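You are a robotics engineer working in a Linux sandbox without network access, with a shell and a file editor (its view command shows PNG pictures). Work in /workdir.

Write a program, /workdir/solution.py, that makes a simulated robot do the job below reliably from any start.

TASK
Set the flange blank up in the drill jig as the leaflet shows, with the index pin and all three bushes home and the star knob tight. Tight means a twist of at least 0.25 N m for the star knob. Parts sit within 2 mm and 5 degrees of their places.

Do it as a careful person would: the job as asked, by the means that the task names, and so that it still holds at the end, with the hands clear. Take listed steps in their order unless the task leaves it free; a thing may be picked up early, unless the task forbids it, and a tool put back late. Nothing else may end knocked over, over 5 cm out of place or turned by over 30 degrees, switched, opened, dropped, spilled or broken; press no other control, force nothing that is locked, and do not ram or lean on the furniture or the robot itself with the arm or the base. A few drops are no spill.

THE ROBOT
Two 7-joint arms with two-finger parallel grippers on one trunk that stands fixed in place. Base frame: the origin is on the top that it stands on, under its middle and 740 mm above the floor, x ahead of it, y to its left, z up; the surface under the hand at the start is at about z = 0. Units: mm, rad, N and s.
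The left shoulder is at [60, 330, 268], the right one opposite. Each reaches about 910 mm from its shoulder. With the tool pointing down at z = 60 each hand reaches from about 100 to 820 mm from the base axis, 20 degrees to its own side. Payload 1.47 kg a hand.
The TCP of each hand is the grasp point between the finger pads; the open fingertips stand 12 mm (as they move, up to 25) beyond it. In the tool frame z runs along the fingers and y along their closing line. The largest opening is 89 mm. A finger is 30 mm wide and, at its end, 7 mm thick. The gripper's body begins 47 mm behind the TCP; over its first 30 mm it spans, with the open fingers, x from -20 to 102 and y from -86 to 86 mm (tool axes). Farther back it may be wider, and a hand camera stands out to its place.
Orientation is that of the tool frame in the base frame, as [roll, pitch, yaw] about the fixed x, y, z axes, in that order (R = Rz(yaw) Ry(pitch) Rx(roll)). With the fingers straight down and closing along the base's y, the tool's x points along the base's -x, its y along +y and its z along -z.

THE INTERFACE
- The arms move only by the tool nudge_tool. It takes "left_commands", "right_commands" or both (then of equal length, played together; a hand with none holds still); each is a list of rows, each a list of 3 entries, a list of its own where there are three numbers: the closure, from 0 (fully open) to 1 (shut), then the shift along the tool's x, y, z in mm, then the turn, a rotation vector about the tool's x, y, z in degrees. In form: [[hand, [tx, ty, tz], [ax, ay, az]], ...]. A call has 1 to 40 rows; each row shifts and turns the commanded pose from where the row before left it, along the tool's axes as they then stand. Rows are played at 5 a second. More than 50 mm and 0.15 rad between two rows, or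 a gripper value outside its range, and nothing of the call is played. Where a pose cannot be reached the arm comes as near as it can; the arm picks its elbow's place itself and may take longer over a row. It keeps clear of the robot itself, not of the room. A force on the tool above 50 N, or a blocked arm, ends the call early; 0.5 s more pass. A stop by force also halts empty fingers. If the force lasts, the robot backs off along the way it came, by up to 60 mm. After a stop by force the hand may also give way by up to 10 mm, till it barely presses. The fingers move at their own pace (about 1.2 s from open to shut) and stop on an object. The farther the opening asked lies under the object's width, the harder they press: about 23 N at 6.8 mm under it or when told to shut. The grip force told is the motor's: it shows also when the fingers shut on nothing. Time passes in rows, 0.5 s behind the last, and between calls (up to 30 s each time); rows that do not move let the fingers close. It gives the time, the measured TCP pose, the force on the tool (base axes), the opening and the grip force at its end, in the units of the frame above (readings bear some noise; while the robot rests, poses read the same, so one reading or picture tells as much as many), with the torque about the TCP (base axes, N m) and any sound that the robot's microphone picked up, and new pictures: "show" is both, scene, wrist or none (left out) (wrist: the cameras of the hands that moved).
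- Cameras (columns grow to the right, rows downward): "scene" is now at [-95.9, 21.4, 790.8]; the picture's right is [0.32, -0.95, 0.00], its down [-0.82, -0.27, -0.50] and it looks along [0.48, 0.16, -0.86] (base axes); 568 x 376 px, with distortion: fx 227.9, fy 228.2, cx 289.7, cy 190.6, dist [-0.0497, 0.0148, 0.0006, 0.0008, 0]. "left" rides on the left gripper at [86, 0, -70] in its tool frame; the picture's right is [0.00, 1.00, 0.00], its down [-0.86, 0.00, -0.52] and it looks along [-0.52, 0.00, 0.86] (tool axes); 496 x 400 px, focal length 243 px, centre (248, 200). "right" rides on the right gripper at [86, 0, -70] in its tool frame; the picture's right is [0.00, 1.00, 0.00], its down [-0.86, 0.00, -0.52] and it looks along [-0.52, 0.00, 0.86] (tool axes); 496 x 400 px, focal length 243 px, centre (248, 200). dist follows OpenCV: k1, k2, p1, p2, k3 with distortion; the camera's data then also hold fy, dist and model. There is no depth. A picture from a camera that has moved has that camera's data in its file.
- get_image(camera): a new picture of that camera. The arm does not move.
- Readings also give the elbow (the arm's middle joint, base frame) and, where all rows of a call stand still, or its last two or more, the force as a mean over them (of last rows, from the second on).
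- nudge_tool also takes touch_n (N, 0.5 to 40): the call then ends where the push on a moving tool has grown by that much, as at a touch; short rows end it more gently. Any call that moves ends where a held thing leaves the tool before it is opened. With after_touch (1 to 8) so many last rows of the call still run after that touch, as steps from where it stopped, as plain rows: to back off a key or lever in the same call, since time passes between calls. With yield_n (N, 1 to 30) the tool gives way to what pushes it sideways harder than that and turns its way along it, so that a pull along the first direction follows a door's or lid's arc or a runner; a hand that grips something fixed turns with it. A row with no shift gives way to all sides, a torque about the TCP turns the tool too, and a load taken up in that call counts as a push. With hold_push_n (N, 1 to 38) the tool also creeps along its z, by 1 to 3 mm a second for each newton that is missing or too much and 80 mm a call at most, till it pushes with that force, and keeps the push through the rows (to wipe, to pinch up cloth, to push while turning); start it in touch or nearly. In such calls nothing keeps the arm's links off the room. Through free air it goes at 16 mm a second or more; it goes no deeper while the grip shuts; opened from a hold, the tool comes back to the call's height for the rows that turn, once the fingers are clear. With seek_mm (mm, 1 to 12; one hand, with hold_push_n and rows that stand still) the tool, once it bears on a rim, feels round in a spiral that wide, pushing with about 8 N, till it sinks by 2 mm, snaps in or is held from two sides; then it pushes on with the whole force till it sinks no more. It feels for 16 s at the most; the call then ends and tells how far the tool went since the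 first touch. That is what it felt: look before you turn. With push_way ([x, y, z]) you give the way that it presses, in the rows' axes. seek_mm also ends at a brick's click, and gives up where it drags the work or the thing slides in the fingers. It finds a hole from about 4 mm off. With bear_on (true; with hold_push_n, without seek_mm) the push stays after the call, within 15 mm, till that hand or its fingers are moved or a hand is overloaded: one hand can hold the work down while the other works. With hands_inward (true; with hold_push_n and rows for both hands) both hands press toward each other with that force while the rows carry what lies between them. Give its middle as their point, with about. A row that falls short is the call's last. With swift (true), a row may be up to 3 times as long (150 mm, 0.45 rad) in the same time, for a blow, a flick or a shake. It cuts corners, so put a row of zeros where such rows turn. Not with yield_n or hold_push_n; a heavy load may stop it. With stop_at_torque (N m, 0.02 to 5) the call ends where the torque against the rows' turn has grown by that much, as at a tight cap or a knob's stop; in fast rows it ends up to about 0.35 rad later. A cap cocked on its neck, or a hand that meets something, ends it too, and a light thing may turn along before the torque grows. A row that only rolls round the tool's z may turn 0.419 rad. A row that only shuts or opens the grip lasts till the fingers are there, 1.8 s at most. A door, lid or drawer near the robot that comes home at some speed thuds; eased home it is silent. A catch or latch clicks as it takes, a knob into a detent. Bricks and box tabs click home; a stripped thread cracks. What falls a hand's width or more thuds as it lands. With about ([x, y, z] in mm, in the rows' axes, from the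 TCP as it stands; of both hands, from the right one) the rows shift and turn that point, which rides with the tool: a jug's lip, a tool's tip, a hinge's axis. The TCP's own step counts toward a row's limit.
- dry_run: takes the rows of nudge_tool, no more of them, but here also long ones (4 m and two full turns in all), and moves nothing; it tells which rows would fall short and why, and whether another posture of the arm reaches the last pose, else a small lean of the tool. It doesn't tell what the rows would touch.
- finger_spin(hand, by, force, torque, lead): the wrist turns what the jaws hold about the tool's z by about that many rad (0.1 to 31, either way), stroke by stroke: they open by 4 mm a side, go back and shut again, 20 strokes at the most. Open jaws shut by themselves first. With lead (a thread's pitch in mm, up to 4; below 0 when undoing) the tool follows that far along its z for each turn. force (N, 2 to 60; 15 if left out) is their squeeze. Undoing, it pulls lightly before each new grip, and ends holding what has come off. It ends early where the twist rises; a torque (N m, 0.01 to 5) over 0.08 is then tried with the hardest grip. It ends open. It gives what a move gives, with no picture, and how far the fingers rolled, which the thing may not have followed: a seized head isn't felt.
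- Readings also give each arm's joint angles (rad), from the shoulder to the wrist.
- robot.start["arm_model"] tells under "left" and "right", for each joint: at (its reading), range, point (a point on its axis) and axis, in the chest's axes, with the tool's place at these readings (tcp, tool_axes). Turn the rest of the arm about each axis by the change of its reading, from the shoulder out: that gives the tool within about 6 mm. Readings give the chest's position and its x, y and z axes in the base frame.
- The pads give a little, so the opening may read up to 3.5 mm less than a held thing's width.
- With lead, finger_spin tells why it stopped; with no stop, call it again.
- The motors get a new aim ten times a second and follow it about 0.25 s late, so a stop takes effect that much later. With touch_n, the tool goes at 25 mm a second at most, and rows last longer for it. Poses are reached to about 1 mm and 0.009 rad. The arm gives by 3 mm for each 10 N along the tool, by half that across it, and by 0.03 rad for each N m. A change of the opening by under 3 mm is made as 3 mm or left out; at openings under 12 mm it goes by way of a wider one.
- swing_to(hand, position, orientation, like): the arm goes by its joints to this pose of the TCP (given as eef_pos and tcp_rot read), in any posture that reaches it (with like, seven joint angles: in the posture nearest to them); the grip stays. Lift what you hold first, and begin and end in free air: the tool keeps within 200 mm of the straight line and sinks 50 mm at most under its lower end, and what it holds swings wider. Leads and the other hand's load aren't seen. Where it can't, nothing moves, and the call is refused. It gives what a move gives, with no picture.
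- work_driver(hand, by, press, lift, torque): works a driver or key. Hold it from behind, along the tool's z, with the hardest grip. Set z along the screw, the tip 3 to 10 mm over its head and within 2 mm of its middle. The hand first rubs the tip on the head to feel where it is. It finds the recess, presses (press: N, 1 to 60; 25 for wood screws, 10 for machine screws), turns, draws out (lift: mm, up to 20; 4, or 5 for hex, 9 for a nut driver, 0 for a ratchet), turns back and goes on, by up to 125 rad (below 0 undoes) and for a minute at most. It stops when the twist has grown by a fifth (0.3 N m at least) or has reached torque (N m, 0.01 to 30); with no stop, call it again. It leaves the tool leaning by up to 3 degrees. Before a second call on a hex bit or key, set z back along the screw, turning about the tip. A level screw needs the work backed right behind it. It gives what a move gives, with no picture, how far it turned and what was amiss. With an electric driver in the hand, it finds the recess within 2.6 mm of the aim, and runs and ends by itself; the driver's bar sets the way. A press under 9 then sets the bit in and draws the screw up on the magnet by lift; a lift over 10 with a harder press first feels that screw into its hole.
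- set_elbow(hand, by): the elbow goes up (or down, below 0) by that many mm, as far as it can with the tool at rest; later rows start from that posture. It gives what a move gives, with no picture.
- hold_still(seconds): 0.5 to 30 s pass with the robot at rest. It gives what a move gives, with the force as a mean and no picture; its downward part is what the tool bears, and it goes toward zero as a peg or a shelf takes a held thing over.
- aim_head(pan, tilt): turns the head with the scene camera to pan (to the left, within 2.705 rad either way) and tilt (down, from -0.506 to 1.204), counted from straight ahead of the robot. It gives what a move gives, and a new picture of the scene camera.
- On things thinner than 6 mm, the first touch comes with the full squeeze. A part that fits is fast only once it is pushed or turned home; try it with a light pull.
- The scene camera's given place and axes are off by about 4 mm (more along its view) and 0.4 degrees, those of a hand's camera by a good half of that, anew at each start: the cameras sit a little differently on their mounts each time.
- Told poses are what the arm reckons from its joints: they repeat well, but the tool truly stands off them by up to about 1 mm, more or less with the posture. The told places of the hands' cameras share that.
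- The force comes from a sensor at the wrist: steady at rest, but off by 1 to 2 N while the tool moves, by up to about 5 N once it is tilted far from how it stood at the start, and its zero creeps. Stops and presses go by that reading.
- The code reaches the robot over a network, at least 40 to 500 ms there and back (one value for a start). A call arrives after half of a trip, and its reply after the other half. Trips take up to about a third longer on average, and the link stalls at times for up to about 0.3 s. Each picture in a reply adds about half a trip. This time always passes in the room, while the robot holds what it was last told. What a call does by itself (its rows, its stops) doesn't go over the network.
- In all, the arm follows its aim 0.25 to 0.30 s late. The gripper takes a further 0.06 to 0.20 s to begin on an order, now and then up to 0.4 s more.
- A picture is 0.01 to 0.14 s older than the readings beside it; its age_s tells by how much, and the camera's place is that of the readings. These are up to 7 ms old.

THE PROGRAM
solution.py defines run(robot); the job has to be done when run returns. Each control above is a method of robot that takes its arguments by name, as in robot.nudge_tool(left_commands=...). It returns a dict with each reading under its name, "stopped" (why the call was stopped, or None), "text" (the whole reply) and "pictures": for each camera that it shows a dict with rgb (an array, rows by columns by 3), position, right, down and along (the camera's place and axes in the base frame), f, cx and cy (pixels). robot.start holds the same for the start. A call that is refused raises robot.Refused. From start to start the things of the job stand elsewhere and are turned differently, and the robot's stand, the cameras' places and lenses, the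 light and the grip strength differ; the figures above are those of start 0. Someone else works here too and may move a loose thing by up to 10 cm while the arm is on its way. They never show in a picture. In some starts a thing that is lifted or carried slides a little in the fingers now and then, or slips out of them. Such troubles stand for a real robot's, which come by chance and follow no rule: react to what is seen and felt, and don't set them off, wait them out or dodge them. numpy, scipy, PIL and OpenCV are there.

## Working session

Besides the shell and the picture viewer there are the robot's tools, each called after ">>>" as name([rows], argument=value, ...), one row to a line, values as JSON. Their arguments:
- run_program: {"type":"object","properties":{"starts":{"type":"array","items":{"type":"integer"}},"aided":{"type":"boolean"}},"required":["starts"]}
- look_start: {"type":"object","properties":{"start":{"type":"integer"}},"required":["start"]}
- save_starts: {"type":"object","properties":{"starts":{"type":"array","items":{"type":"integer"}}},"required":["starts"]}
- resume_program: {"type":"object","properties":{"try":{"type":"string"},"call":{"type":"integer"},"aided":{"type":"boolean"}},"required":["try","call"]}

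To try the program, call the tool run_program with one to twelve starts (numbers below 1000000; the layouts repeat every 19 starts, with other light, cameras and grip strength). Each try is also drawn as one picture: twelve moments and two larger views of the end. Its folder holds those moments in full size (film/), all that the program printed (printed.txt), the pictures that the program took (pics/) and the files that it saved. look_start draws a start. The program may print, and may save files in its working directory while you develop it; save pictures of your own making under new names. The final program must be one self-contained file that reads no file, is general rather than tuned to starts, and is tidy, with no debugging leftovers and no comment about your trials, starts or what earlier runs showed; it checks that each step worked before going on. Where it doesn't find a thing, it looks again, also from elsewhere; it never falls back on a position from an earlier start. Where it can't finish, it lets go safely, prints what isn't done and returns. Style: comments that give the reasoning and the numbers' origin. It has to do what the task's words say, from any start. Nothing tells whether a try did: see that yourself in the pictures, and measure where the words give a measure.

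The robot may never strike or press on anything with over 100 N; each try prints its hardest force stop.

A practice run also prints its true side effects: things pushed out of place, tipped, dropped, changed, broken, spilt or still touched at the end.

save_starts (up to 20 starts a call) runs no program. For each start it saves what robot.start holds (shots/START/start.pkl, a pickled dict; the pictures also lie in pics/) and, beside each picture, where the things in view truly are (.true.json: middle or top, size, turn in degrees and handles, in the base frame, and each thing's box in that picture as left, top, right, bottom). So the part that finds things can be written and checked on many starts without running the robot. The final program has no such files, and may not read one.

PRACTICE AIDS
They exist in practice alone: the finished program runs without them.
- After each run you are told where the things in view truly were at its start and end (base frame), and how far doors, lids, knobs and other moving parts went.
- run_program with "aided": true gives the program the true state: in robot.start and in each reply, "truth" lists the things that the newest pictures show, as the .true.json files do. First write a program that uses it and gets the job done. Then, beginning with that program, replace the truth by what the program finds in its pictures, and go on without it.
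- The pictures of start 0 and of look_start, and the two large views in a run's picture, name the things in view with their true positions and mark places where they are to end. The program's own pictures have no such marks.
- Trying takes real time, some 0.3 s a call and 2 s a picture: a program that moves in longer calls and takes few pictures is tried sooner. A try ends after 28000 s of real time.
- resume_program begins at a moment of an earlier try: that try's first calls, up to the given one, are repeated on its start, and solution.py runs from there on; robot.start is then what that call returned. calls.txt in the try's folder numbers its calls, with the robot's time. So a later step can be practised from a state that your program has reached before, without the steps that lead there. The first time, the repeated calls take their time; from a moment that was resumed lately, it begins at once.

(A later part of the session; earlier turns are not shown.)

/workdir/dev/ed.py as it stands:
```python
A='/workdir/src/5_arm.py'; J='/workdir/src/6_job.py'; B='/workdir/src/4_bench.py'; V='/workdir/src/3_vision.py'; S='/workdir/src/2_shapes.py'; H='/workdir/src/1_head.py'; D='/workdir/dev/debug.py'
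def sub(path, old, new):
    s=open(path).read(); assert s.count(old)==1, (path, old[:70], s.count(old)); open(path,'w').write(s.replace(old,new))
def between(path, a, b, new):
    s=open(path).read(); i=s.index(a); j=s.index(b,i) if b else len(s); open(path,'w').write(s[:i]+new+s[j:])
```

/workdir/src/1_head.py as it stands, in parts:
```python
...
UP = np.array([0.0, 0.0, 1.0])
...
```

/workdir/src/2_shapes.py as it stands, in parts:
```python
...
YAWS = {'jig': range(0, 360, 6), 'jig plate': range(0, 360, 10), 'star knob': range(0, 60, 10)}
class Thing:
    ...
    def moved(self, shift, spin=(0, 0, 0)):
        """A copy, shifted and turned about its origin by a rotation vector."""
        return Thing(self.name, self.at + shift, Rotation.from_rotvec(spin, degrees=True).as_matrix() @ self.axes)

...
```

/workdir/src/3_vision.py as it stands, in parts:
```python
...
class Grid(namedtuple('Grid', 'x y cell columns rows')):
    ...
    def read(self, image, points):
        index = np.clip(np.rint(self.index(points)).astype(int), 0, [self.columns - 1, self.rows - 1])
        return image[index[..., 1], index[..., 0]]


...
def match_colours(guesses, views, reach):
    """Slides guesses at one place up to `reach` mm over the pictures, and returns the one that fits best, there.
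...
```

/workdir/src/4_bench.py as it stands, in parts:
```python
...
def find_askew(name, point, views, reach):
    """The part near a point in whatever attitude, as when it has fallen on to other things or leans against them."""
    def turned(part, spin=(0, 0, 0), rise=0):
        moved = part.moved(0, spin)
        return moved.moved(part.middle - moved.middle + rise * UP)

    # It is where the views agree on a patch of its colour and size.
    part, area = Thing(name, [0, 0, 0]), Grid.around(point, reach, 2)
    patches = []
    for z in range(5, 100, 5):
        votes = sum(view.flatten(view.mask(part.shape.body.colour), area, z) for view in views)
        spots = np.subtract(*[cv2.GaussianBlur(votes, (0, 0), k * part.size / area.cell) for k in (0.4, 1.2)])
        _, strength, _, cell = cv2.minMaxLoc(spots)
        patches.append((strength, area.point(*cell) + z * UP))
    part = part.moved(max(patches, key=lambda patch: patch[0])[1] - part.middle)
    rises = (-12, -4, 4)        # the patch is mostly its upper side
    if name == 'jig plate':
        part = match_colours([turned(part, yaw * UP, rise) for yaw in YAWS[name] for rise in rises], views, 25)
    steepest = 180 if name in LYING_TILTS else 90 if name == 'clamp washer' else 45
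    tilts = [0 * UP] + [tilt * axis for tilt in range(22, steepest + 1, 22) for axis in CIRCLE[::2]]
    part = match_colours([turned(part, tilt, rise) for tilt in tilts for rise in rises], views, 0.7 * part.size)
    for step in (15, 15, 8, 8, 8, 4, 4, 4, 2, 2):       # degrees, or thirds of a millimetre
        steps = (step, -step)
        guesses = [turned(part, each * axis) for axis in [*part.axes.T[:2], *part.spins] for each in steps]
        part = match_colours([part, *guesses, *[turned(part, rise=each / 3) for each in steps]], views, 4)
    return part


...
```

View /workdir/pics/a.png

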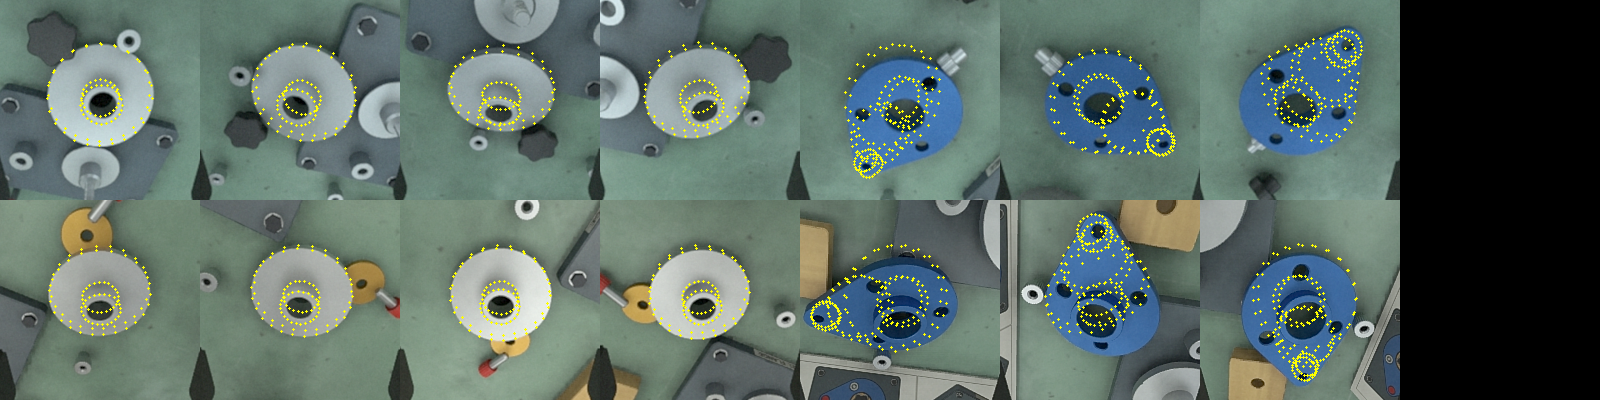

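```bash
cd /workdir && cat > /tmp/e.py <<'E'
exec(open('/workdir/dev/ed.py').read())
sub(B,'''        return moved.moved(part.middle - moved.middle + rise * UP)
''','''        moved = moved.moved(part.middle - moved.middle + rise * UP)
        return moved.moved(max(-moved.floor, 0) * UP)       # not into the bench
''')
sub(B,'''    if name == 'jig plate':
        part = match_colours([turned(part, yaw * UP, rise) for yaw in YAWS[name] for rise in rises], views, 25)
''','''    if name == 'jig plate':
        part = match_colours([turned(part, yaw * UP, rise) for yaw in YAWS[name] for rise in rises], views, 25)
        rises = (-8, 0, 8)
''')
E
python3 /tmp/e.py;  python3 dev/t_ask.py '025_start34/x030' '025_start34/x053' '025_start49/x030' '025_start49/x051'
```

```text
025_34/x030 blank n4 m0.94 t13 fl1 2s | true t14 z26 d4 err[1. 0. 1.]
025_34/x053 plate n3 m0.89 t4 fl4 2s | true t180 z13 d16 err[-1.  1.  9.]
025_49/x030 blank n4 m0.96 t6 fl0 2s | true t6 z20 d1 err[-1. -0. -0.]
025_49/x051 plate n3 m0.90 t12 fl0 2s | true t15 z27 d14 err[-1.  1. -2.]
```

```bash
cd /workdir; ls; ls dev; wc -l src/*.py; cat dev/build.sh; cat src/1_head.py src/2_shapes.py
```

```text
__pycache__
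dev
pics
runs
shots
solution.py
src
start0
M1.pkl
M13.pkl
arm0.py
base0.py
build.sh
debug.py
dl.sh
drop.py
drop2.py
ed.py
g1.py
g2.py
g3.py
geo.py
lay.py
lg.sh
mont.py
off.py
src_bak1
src_bak2
start13_left.pkl
start13_right.pkl
start1_left.pkl
start1_right.pkl
t1.py
t_ask.py
t_cal.py
t_close.py
t_dist.py
t_edge.py
t_hand.py
t_kn.py
t_kn2.py
t_kn3.py
t_kn4.py
t_ly.py
t_ly2.py
t_ly3.py
t_plate.py
t_slide.py
t_survey.py
t_sv.py
t_tri.py
t_yaw.py
t_yaw2.py
t_yaw3.py
tri.py
x1.py
x2.py
   49 src/1_head.py
  207 src/2_shapes.py
  252 src/3_vision.py
  191 src/4_bench.py
  196 src/5_arm.py
  563 src/6_job.py
 1458 total
#!/bin/bash
# build.sh [extra files]: concatenates the sources into solution.py
cd /workdir && cat src/[0-9]*.py "$@" > solution.py && python3 -m py_compile solution.py && wc -l solution.py
"""Sets the flange blank up in the drill jig, in the leaflet's order: blank, jig plate, index pin, three bushes,
clamp washer, star knob.

Only the hand cameras are used. They survey the bench, calibrate themselves on the empty jig, and then follow each
part: on the bench, in the fingers and in its seat. Lengths are in mm, angles in degrees, forces in N.
"""
import functools
import itertools
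import math
from collections import namedtuple

import cv2
import numpy as np
from scipy.ndimage import map_coordinates
from scipy.optimize import least_squares
from scipy.spatial.transform import Rotation

UP = np.array([0.0, 0.0, 1.0])


class Setback(Exception):
    """A step did not work; it may be tried again."""


class Slipped(Setback):
    """The part has left the fingers."""


def turn(axis, angle):
    return Rotation.from_euler(axis, angle, degrees=True).as_matrix()


def wrap(angle, period=360.0):
    return (angle + period / 2) % period - period / 2


def heading(vector):
    return math.degrees(math.atan2(vector[1], vector[0]))


def apart(a, b):
    """Distance between two points as seen from above."""
    return math.hypot(a[0] - b[0], a[1] - b[1])


def at_height(point, z):
    return np.array([point[0], point[1], z], float)


# ---------------------------------------------------------------------------------------------------------------------
# The things. All sizes were measured on the parts. A part's frame has its origin in the middle of its foot and z along
# its axis; x points to the plate's tail, to the jig's post and to a lobe of the knob.

# Colour classes: mean and spread of (log brightness, greenness, warmth), once a picture is scaled to the bench's green.
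COLOURS = {'bench': ((-0.15, 0.165, -0.01), (0.35, 0.035, 0.05)), 'steel': ((0.30, 0.00, 0.00), (0.33, 0.045, 0.05)),
           'slate': ((-0.27, 0.02, -0.13), (0.20, 0.030, 0.04)), 'black': ((-1.10, 0.00, 0.00), (0.42, 0.070, 0.08)),
           'blue': ((-0.25, -0.08, -0.90), (0.50, 0.080, 0.20)), 'red': ((-0.35, -0.46, 1.05), (0.50, 0.130, 0.30)),
           'brass': ((0.00, 0.11, 0.90), (0.45, 0.060, 0.13)), 'wood': ((0.00, 0.05, 0.60), (0.35, 0.045, 0.12)),
           'lid': ((-0.30, 0.33, -0.05), (0.35, 0.050, 0.08))}
BENCH_RGB = np.array([0.83, 1.0, 0.84])     # the bench's colour under light that makes steel neutral

# Weights of red, green and blue whose sum is larger inside an edge than outside it.
BRIGHT, DARK = (0.33, 0.33, 0.33), (-0.33, -0.33, -0.33)
BLUISH, NOT_BLUE, DARK_BLUE = (-0.6, -0.3, 0.9), (0.6, 0.3, -0.9), (0.0, -0.4, -0.6)
REDDISH, BRASSY, NOT_GREEN = (0.9, -0.6, -0.3), (1.0, 0.0, -0.7), (0.6, -1.0, 0.4)
FAR, NEAR, ALL = -1, 1, 0       # the side of an outline, seen from the camera, on which it shows as a clean edge

Solid = namedtuple('Solid', 'discs foot top colour')    # the convex hull of discs (x, y, radius) between two heights
Edge = namedtuple('Edge', 'points outward weights side')


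class Shape(namedtuple('Shape', 'solids holes edges')):
    """Holes are (radius, height of the mouth, +1 if it faces up or -1, 'hole' if it looks dark or 'mirror')."""

    @property
    def body(self):
        return max(self.solids, key=lambda solid: max(math.hypot(x, y) + radius for x, y, radius in solid.discs))

    @property
    def height(self):
        return max(solid.top for solid in self.solids)


POST = 74.0                                             # from the stud to the index pin
BUSH_HOLES = [turn('z', angle) @ [39.0, 0, 0] for angle in (180, 60, -60)]


def rod(radius, foot, top, colour, x=0.0, y=0.0):
    return Solid([(x, y, radius)], foot, top, colour)


def ring(radius, z, weights, side=ALL, x=0.0, y=0.0, arc=(0, 360), lobes=0.0):
    """A round edge, with a point about every 2 mm; with lobes, the six-lobed outline of the knob."""
    count = int(np.clip(radius * math.radians(arc[1] - arc[0]) / 2, 24, 72))
    angle = np.radians(np.linspace(*arc, count, endpoint=False))
    reach = radius + lobes * np.cos(6 * angle)
    facing = angle + np.arctan(6 * lobes * np.sin(6 * angle) / reach)
    return Edge(np.c_[x + reach * np.cos(angle), y + reach * np.sin(angle), np.full(count, z)],
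                np.c_[np.cos(facing), np.sin(facing), np.zeros(count)], weights, side)


def straight(start, end, z, weights, side):
    """A straight edge with the outside on its right."""
    points = np.linspace([*start, z], [*end, z], 20)
    outward = np.cross(points[-1] - points[0], UP)
    return Edge(points, np.tile(outward / np.linalg.norm(outward), (20, 1)), weights, side)


def plate_edges():
    flank = math.degrees(math.acos((54 - 13) / POST))   # where the straight flanks leave the disc and the tail
    cos, sin = math.cos(math.radians(flank)), math.sin(math.radians(flank))
    outline = []
    for z, side in ((11.6, FAR), (1.2, NEAR)):
        outline += [ring(53.8, z, BLUISH, side, arc=(flank, 360 - flank)),
                    ring(12.8, z, BLUISH, side, x=POST, arc=(-flank, flank)),
                    straight((POST + 12.8 * cos, 12.8 * sin), (53.8 * cos, 53.8 * sin), z, BLUISH, side),
                    straight((53.8 * cos, -53.8 * sin), (POST + 12.8 * cos, -12.8 * sin), z, BLUISH, side)]
    # A hole shows its dark wall on the far side, and what lies under the plate on the near side.
    holes = [(7.2, 11.8, x, y) for x, y, _ in BUSH_HOLES] + [(5.2, 11.8, POST, 0), (18.1, 25.8, 0, 0)]
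    return outline + [ring(radius, z, weights, side, x, y) for radius, z, x, y in holes
                      for weights, side in ((DARK_BLUE, FAR), (NOT_BLUE, NEAR))]


BASE_CORNERS = np.array([(-80, -68), (108.5, -68), (108.5, 68), (-80, 68)])
BOLTS = BASE_CORNERS - 12 * np.sign(BASE_CORNERS)
SHAPES = {
    'jig': Shape([Solid([(x, y, 8) for x, y in BASE_CORNERS - 8 * np.sign(BASE_CORNERS)], 0, 16, 'slate'),
                  rod(32, 16, 26, 'steel'), rod(12, 16, 35.5, 'steel', x=POST), rod(12, 26, 46, 'steel'),
                  rod(5, 46, 82, 'steel'), *[rod(8.5, 16, 22, 'steel', x, y) for x, y in BOLTS]], [],
                 [ring(31.8, 25.5, BRIGHT), ring(11.8, 35.2, BRIGHT, x=POST), ring(5.3, 35.2, DARK, x=POST)]
                 + [straight(0.9 * a + 0.1 * b, 0.1 * a + 0.9 * b, 15, NOT_GREEN, FAR)
                    for a, b in zip(BASE_CORNERS, np.roll(BASE_CORNERS, -1, axis=0))]),
    'flange blank': Shape([rod(50, 0, 10, 'steel'), rod(18, 10, 30, 'steel')], [(12, 30, 1, 'mirror')],
                          [ring(49.6, 10, BRIGHT), ring(12.0, 29.7, DARK)]),
    'jig plate': Shape([Solid([(0, 0, 54), (40, 0, 31.5), (POST, 0, 13)], 0, 12, 'blue'), rod(24, 12, 26, 'blue')],
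                       [(18, 26, 1, 'mirror')], plate_edges()),
    'index pin': Shape([rod(5, 0, 26, 'steel'), rod(9, 26, 44, 'red')], [],
                       [ring(8.4, 43.7, REDDISH, FAR), ring(8.4, 26.3, REDDISH, NEAR)]),
    'drill bush': Shape([rod(7, 0, 11, 'steel'), rod(10, 11, 23, 'steel')], [(3.5, 23, 1, 'hole'), (3.2, 0, -1, 'hole')],
                        [ring(9.7, 22.8, BRIGHT)]),
    'clamp washer': Shape([rod(23, 0, 9, 'brass')], [(5.5, 9, 1, 'mirror')],
                          [ring(22.7, 8.7, BRASSY), ring(5.4, 8.7, DARK)]),
    'star knob': Shape([rod(11, 0, 14, 'black'), Solid([(*turn('z', 60 * i)[:2, 0] * 14.5, 6) for i in range(6)],
                                                       14, 28, 'black')], [],
                       [ring(19.2, 27.6, DARK, FAR, lobes=1.9), ring(20.1, 14.4, DARK, NEAR, lobes=1.7)]),
}
# The yaws to be told apart in the things that are not round.
YAWS = {'jig': range(0, 360, 6), 'jig plate': range(0, 360, 10), 'star knob': range(0, 60, 10)}


class Thing:
    """A shape at a place: `at` is its origin and `axes` its frame, both in the base frame."""

    def __init__(self, name, at, axes=None):
        self.name, self.shape = name, SHAPES[name]
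        self.at = np.array(at, float)
        self.axes = np.eye(3) if axes is None else axes
        self.match = 0.0        # how well the pictures agreed with it, 1 at best

    @property
    def yaw(self):
        return heading(self.axes[:, 0])

    @property
    def tilt(self):
        return math.degrees(math.acos(np.clip(self.axes[2, 2], -1, 1)))

    @property
    def lean(self):
        """The heading towards which it is tilted."""
        return heading(self.axes[:, 2])

    @property
    def lies(self):
        return 45 < self.tilt < 135

    @property
    def middle(self):
        return self.place([0, 0, self.shape.height / 2])

    @property
    def size(self):
        """How far it reaches from its middle."""
        return np.linalg.norm(self.outline() - self.middle, axis=1).max()

    @property
    def floor(self):
        return self.outline()[:, 2].min()

    @property
    def spins(self):
        """The axes about which a turn would show."""
        return [self.axes[:, 2]] if self.name in YAWS else []

    def place(self, points):
        return np.asarray(points, float) @ self.axes.T + self.at

    def moved(self, shift, spin=(0, 0, 0)):
        """A copy, shifted and turned about its origin by a rotation vector."""
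        return Thing(self.name, self.at + shift, Rotation.from_rotvec(spin, degrees=True).as_matrix() @ self.axes)

    def carried(self, at, axes):
        """From the frame of a tool to the base frame."""
        return Thing(self.name, at + axes @ self.at, axes @ self.axes)

    def relative(self, at, axes):
        """From the base frame to the frame of a tool."""
        return Thing(self.name, (self.at - at) @ axes, axes.T @ self.axes)

    def rims(self, solid):
        """Points round a solid's foot and round its top."""
        flat = np.concatenate([CIRCLE * radius + [x, y, 0] for x, y, radius in solid.discs])
        return self.place(flat + solid.foot * UP), self.place(flat + solid.top * UP)

    def outline(self):
        return np.concatenate([rim for solid in self.shape.solids for rim in self.rims(solid)])

    def hides(self, points, eye, own):
        """Which points does this upright thing hide from the eye? They may be its `own`, which lie on its walls."""
        start = (points - self.at) @ self.axes
        ray = (eye - self.at) @ self.axes - start
        hidden = np.zeros(len(points), bool)
        for solid in self.shape.solids:
            enter = np.maximum(solid.foot - start[:, 2], 1.0) / ray[:, 2]
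            leave = (solid.top - start[:, 2]) / ray[:, 2]
            for x, y, radius in solid.discs:
                offset = start[:, :2] - [x, y]
                nearest = np.clip(-(offset * ray[:, :2]).sum(1) / ((ray[:, :2] ** 2).sum(1) + 1e-9), enter, leave)
                gap = np.linalg.norm(offset + nearest[:, None] * ray[:, :2], axis=1)
                on_wall = (start[:, 2] > solid.foot - 0.5) & (np.linalg.norm(offset, axis=1) < radius + 2)
                hidden |= (solid.top > start[:, 2] + 1.5) & (gap < radius + 1.5) & ~(on_wall & own)
        return hidden


CIRCLE = np.array([turn('z', angle)[:, 0] for angle in range(0, 360, 15)])


def fingertip(opening):
    """How far the fingertips stand beyond the TCP: they swing on 55 mm links, from 12 mm when open to 25 mm."""
    return math.sqrt(55 ** 2 - (opening / 2 - 9) ** 2) - 30.04


def finger_boxes(opening):
    """Tip, pad and linkage of both fingers, each as two opposite corners in the tool frame."""
    y, z = opening / 2, fingertip(opening)
    boxes = np.array([[[-15, y, z - 20], [15, y + 7, z]], [[-15, y, z - 45], [15, y + 13, z - 20]],
                      [[-20, y, -50], [20, y + 42, z - 40]]])
    return np.concatenate([boxes, boxes * [1, -1, 1]])


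def box_points(box, spacing):
    """A lattice of points that fills a box."""
    ranges = [np.linspace(low, high, math.ceil(abs(high - low) / spacing) + 1) for low, high in zip(*box)]
    return np.stack(np.meshgrid(*ranges), -1).reshape(-1, 3)
```

```bash
cd /workdir; cat src/3_vision.py
```

```text
# ---------------------------------------------------------------------------------------------------------------------
# Seeing

class Grid(namedtuple('Grid', 'x y cell columns rows')):
    """A level raster: columns run along the base's x from `x`, rows along its y from `y`."""

    @classmethod
    def around(cls, point, reach, cell):
        half = math.ceil(reach / cell)
        return cls(point[0] - half * cell, point[1] - half * cell, cell, 2 * half + 1, 2 * half + 1)

    def index(self, points):
        return (np.asarray(points)[..., :2] - [self.x, self.y]) / self.cell

    def point(self, column, row):
        return np.array([self.x + column * self.cell, self.y + row * self.cell, 0.0])

    def read(self, image, points):
        index = np.clip(np.rint(self.index(points)).astype(int), 0, [self.columns - 1, self.rows - 1])
        return image[index[..., 1], index[..., 0]]


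def fill_hull(image, points, value):
    cv2.fillConvexPoly(image, cv2.convexHull(np.rint(points * 16).astype(np.int32)), value, shift=4)


class View:
    """A hand camera's picture. `mount` holds that camera's offset from its told place: 3 shifts, then 3 turns."""

    def __init__(self, picture, mount, tool_at, tool_axes, opening):
        self.mount, self.tool_at, self.tool_axes = mount, tool_at, tool_axes
        self.told_at = np.array(picture['position'], float)
        self.told_axes = Rotation.from_matrix(np.array([picture[k] for k in ('right', 'down', 'along')]).T).as_matrix()
        # The told centre counts from the picture's corner, array indices from the middle of the corner pixel.
        self.lens = np.array([[picture['f'], 0, picture['cx'] - 0.5], [0, picture['f'], picture['cy'] - 0.5], [0, 0, 1]])
        rgb = cv2.GaussianBlur(picture['rgb'].astype(np.float32), (0, 0), 0.6) + 1

        gripper = np.zeros(rgb.shape[:2], np.uint8)
        gripper[-25:] = 1       # the gripper's body shows along the lower edge
        for box in finger_boxes(opening):
            fill_hull(gripper, self.project(box_points(box, 100) @ tool_axes.T + tool_at), 1)
        margin = 5 if mount.any() else 13       # an uncalibrated camera misplaces the fingers by up to 6 pixels
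        self.clear = cv2.dilate(gripper, np.ones((margin, margin), np.uint8)) == 0

        # Exposure and colour cast are taken from the bench: from the green pixels in front of the robot.
        pixels = np.rint(self.project(box_points([[100, -420, 0], [650, 600, 0]], 8))).astype(int)
        sample = rgb[tuple(pixels[self.shows(pixels)].T[::-1])]
        green = sample[(sample[:, 1] > 1.08 * sample[:, ::2].max(1)) & (sample[:, 1] > 35)]
        bench = np.median(green, axis=0) if len(green) > 20 else BENCH_RGB * 115
        self.rgb = rgb * (BENCH_RGB / bench).astype(np.float32)
        r, g, b = cv2.split(self.rgb)
        light = (r + g + b) / 3
        traits = np.log(light), (g - (r + b) / 2) / (light + 0.1), (r - b) / (light + 0.1)
        self.labels = np.argmin([sum(((t - m) / s) ** 2 for t, m, s in zip(traits, *colour))
                                 for colour in COLOURS.values()], axis=0).astype(np.uint8)
        self.tops = np.zeros(light.shape, np.float32)       # the heights of the known things in the picture

    def camera(self, mount=None):
        mount = self.mount if mount is None else mount
        return (self.told_at + self.told_axes @ mount[:3],
                self.told_axes @ Rotation.from_rotvec(mount[3:], degrees=True).as_matrix())

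    def project(self, points, mount=None):
        eye, axes = self.camera(mount)
        rays = (points - eye) @ axes @ self.lens.T
        return rays[..., :2] / np.maximum(rays[..., 2:], 1e-6)

    def shows(self, pixels):
        index = np.clip(np.rint(pixels), -1, 9999).astype(int)
        inside = (index >= 4).all(-1) & (index < np.array(self.clear.shape[::-1]) - 4).all(-1)
        return inside & self.clear[index[..., 1] * inside, index[..., 0] * inside]

    def mask(self, colour):
        return (self.labels == list(COLOURS).index(colour)) & self.clear

    def allow_for(self, things, sought):
        """Notes where known things show. Those of the same colour as the sought part are left out of the picture."""
        names, expected = list(COLOURS), np.zeros_like(self.labels)
        solids = [(np.concatenate(thing.rims(solid)), solid.colour) for thing in things for solid in thing.shape.solids]
        for points, colour in sorted(solids, key=lambda solid: solid[0][:, 2].max()):
            fill_hull(self.tops, self.project(points), float(points[:, 2].max()))
            fill_hull(expected, self.project(points), names.index(colour))
        # In shade the jig's base is as dark as the knob, but its red is a tenth weaker than its blue.
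        base = (expected == names.index('slate')) & (self.rgb[..., 0] < 0.97 * self.rgb[..., 2])
        self.labels[base & self.mask('black')] = names.index('slate')
        alike = np.isin(expected, [names.index(solid.colour) for solid in SHAPES[sought].solids])
        self.clear &= cv2.dilate(alike.astype(np.uint8), disc(3)) == 0

    def flatten(self, image, grid, z):
        """The image as it would look from straight above if all in it lay at height z."""
        eye, axes = self.camera()
        warp = self.lens @ axes.T @ np.c_[[grid.cell, 0, 0], [0, grid.cell, 0], [grid.x, grid.y, z] - eye]
        flat = cv2.warpPerspective(image.astype(np.float32), warp, (grid.columns, grid.rows),
                                   flags=cv2.INTER_LINEAR | cv2.WARP_INVERSE_MAP)
        return flat * (warp[2, 0] * np.arange(grid.columns) + warp[2, 1] * np.arange(grid.rows)[:, None] + warp[2, 2] > 0)


def trace_edges(view, thing, reach, others):
    """Looks for the thing's edges within `reach` pixels of where they should show.

    Returns the model points that were found, their pixels, the edges' normals there, and the number looked for.
    """
    edges = thing.shape.edges
    local = np.concatenate([edge.points for edge in edges])
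    outward = np.concatenate([edge.outward for edge in edges]) @ thing.axes.T
    weights = np.concatenate([[edge.weights] * len(edge.points) for edge in edges])
    side = np.concatenate([[edge.side] * len(edge.points) for edge in edges])
    points, eye = thing.place(local), view.camera()[0]
    pixels = view.project(points)
    along = view.project(points + 0.1 * np.cross(thing.axes[:, 2], outward)) - pixels
    normals = along[:, ::-1] * [-1, 1] / (np.linalg.norm(along, axis=1)[:, None] + 1e-9)
    wanted = view.shows(pixels) & (side * (outward * (eye - points)).sum(1) >= 0)
    for blocker in [thing, *others]:
        wanted &= ~blocker.hides(points, eye, blocker is thing)
    local, pixels, normals, weights = local[wanted], pixels[wanted], normals[wanted], weights[wanted]

    steps = np.arange(-reach - 0.5, reach + 0.51, 0.25)
    probes = pixels[:, None] + normals[:, None] * steps[:, None]
    profile = sum(weights[:, c, None] * map_coordinates(view.rgb[..., c], [probes[..., 1], probes[..., 0]],
                                                        prefilter=False, mode='nearest') for c in range(3))
    drop = (profile[:, :-4] - profile[:, 4:]) * view.shows(probes[:, 2:-2])     # over one pixel
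    best, each = drop.argmax(1), np.arange(len(drop))
    peak = np.clip(best, 1, drop.shape[1] - 2)
    before, top, after = drop[each, peak - 1], drop[each, peak], drop[each, peak + 1]
    found = (best == peak) & (top > 0.025) & (before > 0) & (after > 0)         # the grain is about 0.01
    offset = steps[2 + peak] + 0.125 * (before - after) / np.minimum(before - 2 * top + after, -1e-9)
    return local[found], (pixels + normals * offset[:, None])[found], normals[found], len(drop)


def fit_edges(thing, views, shifts, spins=(), others=(), reaches=(4, 2.5, 1.5), calibrate=False):
    """Moves a copy of the thing along `shifts` and about `spins` till its edges lie on those in the pictures.

    With `calibrate`, the mount of the camera that took them is fitted as well. The copy's match is the share of the
    visible edge points that end within 0.8 pixels of an edge, in the worst view.
    """
    shifts, spins = np.reshape(shifts, (-1, 3)), np.reshape(spins, (-1, 3))
    count = len(shifts) + len(spins)

    def trial(values):
        return thing.moved(values[:len(shifts)] @ shifts, values[len(shifts):count] @ spins)

    def misses(values):
        moved, mount = trial(values), values[count:] if calibrate else None
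        return [((view.project(moved.place(local), mount) - pixels) * normals).sum(1)
                for view, (local, pixels, normals, _) in zip(views, traces)]

    def cost(values):
        # Weak priors: what the pictures leave open stays put, and mounts are off by about 2 mm and 0.3 degrees.
        prior = values[count:] / [2, 2, 2, 0.3, 0.3, 0.3] * 0.25 if calibrate else []
        return np.concatenate([*misses(values), 0.05 * values[:count], np.tile(prior, 16)])

    for reach in reaches:
        traces = [trace_edges(view, thing, reach, others) for view in views]
        start = np.r_[np.zeros(count), views[0].mount if calibrate else []]
        values = least_squares(cost, start, loss='cauchy', f_scale=max(0.4, reach / 5), max_nfev=10).x
        hits = [(np.abs(gaps) < 0.8).sum() for gaps in misses(values)]
        thing = trial(values)
        if calibrate:
            views[0].mount[:] = values[count:]
    thing.match = min(hit / max(trace[3], 12) for hit, trace in zip(hits, traces))
    return thing


def draw(thing, eye, grid, z):
    """What the thing should show to the eye, flattened as in View.flatten: a mask for each colour, and its outline.

    Polished steel looks bright where it mirrors the ceiling. Where it mirrors the bench, it gets no colour.
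    """
    def flat(points):
        return grid.index(eye + (points - eye) * ((z - eye[2]) / (points[:, 2:] - eye[2])))

    def bright(normals):
        facing = normals @ ray
        return (facing < 0) & (ray[2] - 2 * facing * normals[..., 2] > 0)

    names = [None, 'mirror', 'hole', *COLOURS]
    canvas = np.zeros((grid.rows, grid.columns), np.uint8)
    ray = (thing.middle - eye) / np.linalg.norm(thing.middle - eye)
    eye_height = (eye - thing.at) @ thing.axes[:, 2]
    for solid in sorted(thing.shape.solids, key=lambda s: -abs((s.foot + s.top) / 2 - eye_height)):
        rims = np.array([flat(rim) for rim in thing.rims(solid)])
        colour, dull = names.index(solid.colour), solid.colour != 'steel'
        fill_hull(canvas, rims.reshape(-1, 2), colour if dull else names.index('mirror'))
        if not dull and (wall := bright(CIRCLE @ thing.axes.T)).any():
            fill_hull(canvas, rims[:, wall].reshape(-1, 2), colour)
        if not solid.foot < eye_height < solid.top:
            end = int(eye_height > solid.top)
            shows = dull or bright(thing.axes[:, 2] * (2 * end - 1))
            fill_hull(canvas, rims[end], colour if shows else names.index('mirror'))
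    for radius, mouth, facing, look in thing.shape.holes:
        if (eye_height - mouth) * facing > 0:
            dark = look == 'hole' and bright(thing.axes[:, 2] * facing)
            fill_hull(canvas, flat(thing.place(CIRCLE * radius + mouth * UP)), names.index('hole' if dark else 'mirror'))
    masks = {names[label]: (canvas == label).astype(np.float32) for label in np.unique(canvas) if label > 1}
    return masks, (canvas > 0).astype(np.uint8)


def match_colours(guesses, views, reach):
    """Slides guesses at one place up to `reach` mm over the pictures, and returns the one that fits best, there.

    A pixel of the expected colour counts +1 and any other -1, so the guess that explains the most wins. The thing's
    own colour in a band round it counts against it: a patch of something larger is not the thing.
    """
    first = guesses[0]
    cell = max(0.7, first.size / 30)
    margin = math.ceil(reach / cell)
    stencil = Grid.around(first.middle, 1.4 * first.size + 7, cell)
    area = Grid(stencil.x - margin * cell, stencil.y - margin * cell, cell, *[stencil.rows + 2 * margin] * 2)
    main, eyes = first.shape.body.colour, [view.camera()[0] for view in views]

    @functools.cache
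    def evidence(view, colour, z):
        seen = view.clear & (view.mask(main) | (view.tops <= z))        # a higher thing may stand before it
        shown = view.flatten(seen & ~view.mask(main) if colour == 'hole' else seen & view.mask(colour), area, z)
        if first.name == 'drill bush':      # steel between two pieces of wood is the brush's ferrule
            wood = np.argwhere(cv2.erode(view.flatten(view.mask('wood'), area, z), disc(2 / cell)) > 0.5)
            if len(wood):
                fill_hull(shown, wood[:, ::-1], 0)
        if colour == 'steel' != main:       # anything as pale but twice as wide is not the pin's shank
            shown -= cv2.morphologyEx(shown, cv2.MORPH_OPEN, disc(10 / cell))
        return shown, view.flatten(seen, area, z)

    results = []
    for guess in guesses:
        z = round(guess.middle[2])
        score, possible = np.zeros((2 * margin + 1,) * 2, np.float32), 50 / cell ** 2
        for view, eye in zip(views, eyes):
            masks, body = draw(guess, eye, stencil, z)
            blur = 1.0 + np.linalg.norm(eye - guess.at) / view.lens[0, 0]       # 1 mm and a pixel
            band = cv2.dilate(body, disc((blur + 4) / cell)) - cv2.dilate(body, disc(blur / cell))
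            score -= cv2.matchTemplate(evidence(view, main, z)[0], band.astype(np.float32), cv2.TM_CCORR)
            for colour, mask in masks.items():
                shown, seen = evidence(view, colour, z)
                score += cv2.matchTemplate(2 * shown - seen, mask, cv2.TM_CCORR)
                possible += (seen[margin:-margin, margin:-margin] * mask).sum()
        _, best, _, (column, row) = cv2.minMaxLoc(score)
        results.append((best, best / possible, guess, np.array([column - margin, row - margin, 0]) * cell))
    _, match, guess, shift = max(results, key=lambda result: result[0])
    thing = guess.moved(shift)
    thing.match = match
    return thing


@functools.cache
def kernel(width):
    return cv2.getStructuringElement(cv2.MORPH_ELLIPSE, (width, width))


def disc(radius):
    return kernel(2 * round(radius) + 1)
```

```bash
cd /workdir; cat src/4_bench.py
```

```text
# ---------------------------------------------------------------------------------------------------------------------
# What stands where

AREA = Grid(-40.0, -720.0, 3.0, 300, 510)       # all of the bench that the arms can reach
LEAFLET = (193.0, 420.0, 265.0)                 # depth, width and height of the folded card
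MAST_RADIUS = 65.0                              # the post under the head, at the base frame's origin
CLUTTER_HEIGHT = 75.0                           # nothing else on the bench is higher than the tin of paste, 70 mm
# A toppled part lies level on its head, or on the rims of head and foot: the pin then slopes by 9 degrees, the bush by
# 15 and the knob by 32. The pictures do not tell the small slopes from level, so the mean stands for both.
LYING_TILTS = {'index pin': [86], 'drill bush': [82], 'star knob': [58, 90]}


def rest(name, point, floor, yaw=0.0, tilt=0):
    """The part with its middle over the point, resting on a floor: upright (tilt 0), lying or upside down (180).

    A lying part's head points along yaw.
    """
    roll = 30 if 0 < tilt < 180 else 0      # a lying knob stands on two lobes
    thing = Thing(name, [0, 0, 0], turn('z', yaw) @ turn('y', tilt) @ turn('z', roll))
    return thing.moved(at_height(point - thing.middle, floor - thing.floor))


def recognise(name, point, views, reach, floor=0.0, lying=False):
    """The part near a point, in the stance whose colours suit the pictures best; it may be known to be `lying`.

    The flat parts land as they were held. The black knob looks much the same either way up; triangulate tells that.
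    """
    stances = [(yaw, tilt) for yaw in range(0, 360, 20) for tilt in LYING_TILTS.get(name, [])]
    if not lying:
        stances += [(yaw, 0) for yaw in YAWS.get(name, [0])] + [(0, 180)] * (name in ('index pin', 'drill bush'))
    part = match_colours([rest(name, point, floor, *stance) for stance in stances], views, reach)
    if part.lies:
        guesses = [rest(name, part.middle, floor, part.lean + yaw, part.tilt) for yaw in range(-12, 13, 4)]
        part = match_colours(guesses, views, 3)
    return part


def find_askew(name, point, views, reach):
    """The part near a point in whatever attitude, as when it has fallen on to other things or leans against them."""
    def turned(part, spin=(0, 0, 0), rise=0):
        moved = part.moved(0, spin)
        moved = moved.moved(part.middle - moved.middle + rise * UP)
        return moved.moved(max(-moved.floor, 0) * UP)       # not into the bench

    # It is where the views agree on a patch of its colour and size.
    part, area = Thing(name, [0, 0, 0]), Grid.around(point, reach, 2)
    patches = []
    for z in range(5, 100, 5):
        votes = sum(view.flatten(view.mask(part.shape.body.colour), area, z) for view in views)
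        spots = np.subtract(*[cv2.GaussianBlur(votes, (0, 0), k * part.size / area.cell) for k in (0.4, 1.2)])
        _, strength, _, cell = cv2.minMaxLoc(spots)
        patches.append((strength, area.point(*cell) + z * UP))
    part = part.moved(max(patches, key=lambda patch: patch[0])[1] - part.middle)
    rises = (-12, -4, 4)        # the patch is mostly its upper side
    if name == 'jig plate':
        part = match_colours([turned(part, yaw * UP, rise) for yaw in YAWS[name] for rise in rises], views, 25)
        rises = (-8, 0, 8)
    steepest = 180 if name in LYING_TILTS else 90 if name == 'clamp washer' else 45
    tilts = [0 * UP] + [tilt * axis for tilt in range(22, steepest + 1, 22) for axis in CIRCLE[::2]]
    part = match_colours([turned(part, tilt, rise) for tilt in tilts for rise in rises], views, 0.7 * part.size)
    for step in (15, 15, 8, 8, 8, 4, 4, 4, 2, 2):       # degrees, or thirds of a millimetre
        steps = (step, -step)
        guesses = [turned(part, each * axis) for axis in [*part.axes.T[:2], *part.spins] for each in steps]
        part = match_colours([part, *guesses, *[turned(part, rise=each / 3) for each in steps]], views, 4)
    return part


def triangulate(part, views):
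    """Measures a standing part by its edges in two views. Returns None if no standing part fits them."""
    name, head = part.name, part.shape.body
    guess = match_colours([rest(name, part.middle, part.floor, yaw) for yaw in YAWS.get(name, [0])], views[:1], 12)
    ray = views[0].camera()[0] - guess.place(head.top * UP)
    # Along the first view's ray it may also stand higher, on another thing, or lower, on the bench or on its head.
    heights = {round(z) for z in (part.floor, part.floor + 10, part.floor + 20, 0, -head.foot)}
    fits = [fit_edges(guess.moved(ray * (z - guess.at[2]) / ray[2]), views, np.eye(3), guess.spins) for z in heights]
    best = max(fits, key=lambda fit: fit.match)
    if best.match < (0.4 if best.at[2] < 3 else 0.6):       # to stand on another thing is the rarer case
        return None
    if name == 'star knob':     # upside down it shows its hole, less than half as bright as the rest
        grid = Grid.around(best.at, 12, 1)
        light = views[-1].flatten(views[-1].rgb.sum(2), grid, head.top)
        hole = np.argwhere(light < 0.5 * np.median(light))
        if len(hole) > 25:      # square millimetres, of 70
            return rest(name, grid.point(*hole.mean(0)[::-1]), 0, best.yaw, 180)
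    if best.at[2] < -5:
        return rest(name, best.at, 0, best.yaw, 180) if abs(best.at[2] + head.foot) < 4 else None
    if best.at[2] < 3:      # the bench's height is known better than the pictures tell it
        return fit_edges(best.moved(-best.at[2] * UP), views, np.eye(3)[:2], best.spins)
    return best


def leaflet_heights(bare, paper):
    """Finds the leaflet by its foot, a straight edge of paper with bench before and beside it. Returns its heights."""
    depth, width, height = LEAFLET
    cell = 2 * AREA.cell
    pad = round(260 / cell)
    images = [cv2.copyMakeBorder(image[::2, ::2].astype(np.float32), *[pad] * 4, cv2.BORDER_CONSTANT)
              for image in (bare, paper)]
    lattice = np.stack(np.meshgrid(*[np.arange(-pad, pad + 1) * cell] * 2), -1)

    def strip(points, yaw, behind, aside):
        u, v = np.moveaxis(points @ turn('z', yaw)[:2, :2], -1, 0)
        return (behind[0] < u) & (u < behind[1]) & (aside[0] <= abs(v)) & (abs(v) < aside[1]), u

    results = []
    for yaw in range(-46, 47, 2):       # it stands so that it can be read from the robot's side
        card, before, beside = (strip(lattice, yaw, *limits)[0].astype(np.float32) for limits in (
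            ((0, 40), (0, width / 2)), ((-20, 0), (0, width / 2)), ((0, 60), (width / 2, width / 2 + 20))))
        weights = before / before.sum() + beside / beside.sum() - 2 * card / card.sum(), card / card.sum()
        _, score, _, (column, row) = cv2.minMaxLoc(
            sum(cv2.matchTemplate(image, weight, cv2.TM_CCORR) for image, weight in zip(images, weights)))
        results.append((score, yaw, AREA.point(2 * column, 2 * row)))
    _, yaw, foot = max(results, key=lambda result: result[0])
    cells = np.stack(np.meshgrid(np.arange(AREA.columns), np.arange(AREA.rows)), -1) * AREA.cell + [AREA.x, AREA.y]
    inside, behind = strip(cells - foot[:2], yaw, (-4, depth + 60), (0, width / 2 + 6))
    return inside * np.minimum(20 + behind * height / (depth / 2), height + 10).astype(np.float32)


def footprint(thing, margin=0.0):
    """The heights of a thing over AREA, widened by a margin."""
    height = np.zeros((AREA.rows, AREA.columns), np.float32)
    for points in sorted((np.concatenate(thing.rims(solid)) for solid in thing.shape.solids),
                         key=lambda points: points[:, 2].max()):
        fill_hull(height, AREA.index(points), float(points[:, 2].max()))
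    return cv2.dilate(height, disc(margin / AREA.cell))


class Bench:
    """What a set of pictures from above tells about the bench."""

    def __init__(self, views, feet):
        self.views = views
        # Wherever a picture shows bare bench, the whole ray to it runs through free air.
        green = [cv2.erode(view.mask('bench').astype(np.uint8), disc(1)) for view in views]
        self.clutter = np.full((AREA.rows, AREA.columns), CLUTTER_HEIGHT, np.float32)
        for z in (60, 45, 30, 15, 0):
            self.clutter[np.max([view.flatten(mask, AREA, z) for view, mask in zip(views, green)], axis=0) > 0.5] = z
        self.bare = self.clutter == 0
        self.leaflet = leaflet_heights(self.bare, self.share('steel', 0))
        # The bush block and the brush are wooden and low; closing the mask takes in the brush's steel ferrule.
        wood = cv2.morphologyEx((self.share('wood', 16) > 0.5).astype(np.uint8), cv2.MORPH_OPEN, disc(1))
        self.wood = cv2.morphologyEx(wood, cv2.MORPH_CLOSE, disc(16)) > 0
        near_wood = cv2.dilate(self.wood.astype(np.uint8), disc(3)) > 0
        self.clutter[near_wood] = np.minimum(self.clutter[near_wood], 22)
        self.clutter[self.leaflet > 0] = 0
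        self.walls = self.leaflet.copy()        # all that is too tall to carry a part over
        fill_hull(self.walls, AREA.index(CIRCLE * MAST_RADIUS), LEAFLET[2])
        # No part is looked for on the leaflet, which has pictures of them all, or on the arms' round white feet.
        self.barred = cv2.dilate((self.leaflet > 0).astype(np.uint8), disc(2))
        for foot in feet:
            fill_hull(self.barred, AREA.index(at_height(foot, 0) + CIRCLE * 70), 1)

    def forget(self, things):
        """Takes things whose shapes are known off the map of clutter, with the shadows that they cast on it."""
        for thing in things:
            self.clutter[footprint(thing, 12) > 0] = 0
        self.clutter[self.wood] = np.maximum(self.clutter[self.wood], 22)

    def share(self, colour, z):
        """For each cell, the share of the pictures that show this colour there at height z."""
        seen = sum(view.flatten(view.clear, AREA, z) for view in self.views)
        return sum(view.flatten(view.mask(colour), AREA, z) for view in self.views) / np.maximum(seen, 1)

    def search(self, name, known=()):
        """Places that may hold this part, the likeliest first. The `known` things are not taken for it."""
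        body = SHAPES[name].body
        radius = max(math.hypot(x, y) + r for x, y, r in body.discs) if name != 'jig plate' else body.discs[0][2]
        # A lying part is lower than a standing one, so both heights are tried.
        share = np.maximum(*[self.share(body.colour, z) for z in (body.top - 2, min(body.top, radius))])
        spots = np.subtract(*[cv2.GaussianBlur(share, (0, 0), k * radius / AREA.cell) for k in (0.6, 1.4)])
        taken = sum(footprint(thing) for thing in known) + np.zeros_like(spots) > 0
        spots[taken | (self.barred > 0)] = 0
        found = []
        for _ in range(25):
            _, strength, _, (column, row) = cv2.minMaxLoc(spots)
            if strength < 0.06 or len(found) == (6 if name == 'drill bush' else 2):
                break
            cv2.circle(spots, (column, row), round(1.6 * radius / AREA.cell), 0, -1)
            point = AREA.point(column, row)
            # A part has bench all round it, but for its neighbours; the floor and the room have not.
            if AREA.read(self.bare | taken | self.wood, point + CIRCLE * (1.2 * radius + 15)).mean() < 0.65:
                continue
            near = sorted((view for view in self.views if view.shows(view.project(point + body.top * UP))),
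                          key=lambda view: np.linalg.norm(view.camera()[0] - point))[:3]
            thing = recognise(name, point, near, 0.4 * radius + 8)
            thing.match -= 0.5 * AREA.read(self.wood, thing.middle)
            if not AREA.read(self.barred, thing.middle) and all(apart(thing.middle, t.middle) > radius for t in found):
                found.append(thing)
        return sorted(found, key=lambda thing: -thing.match)
```

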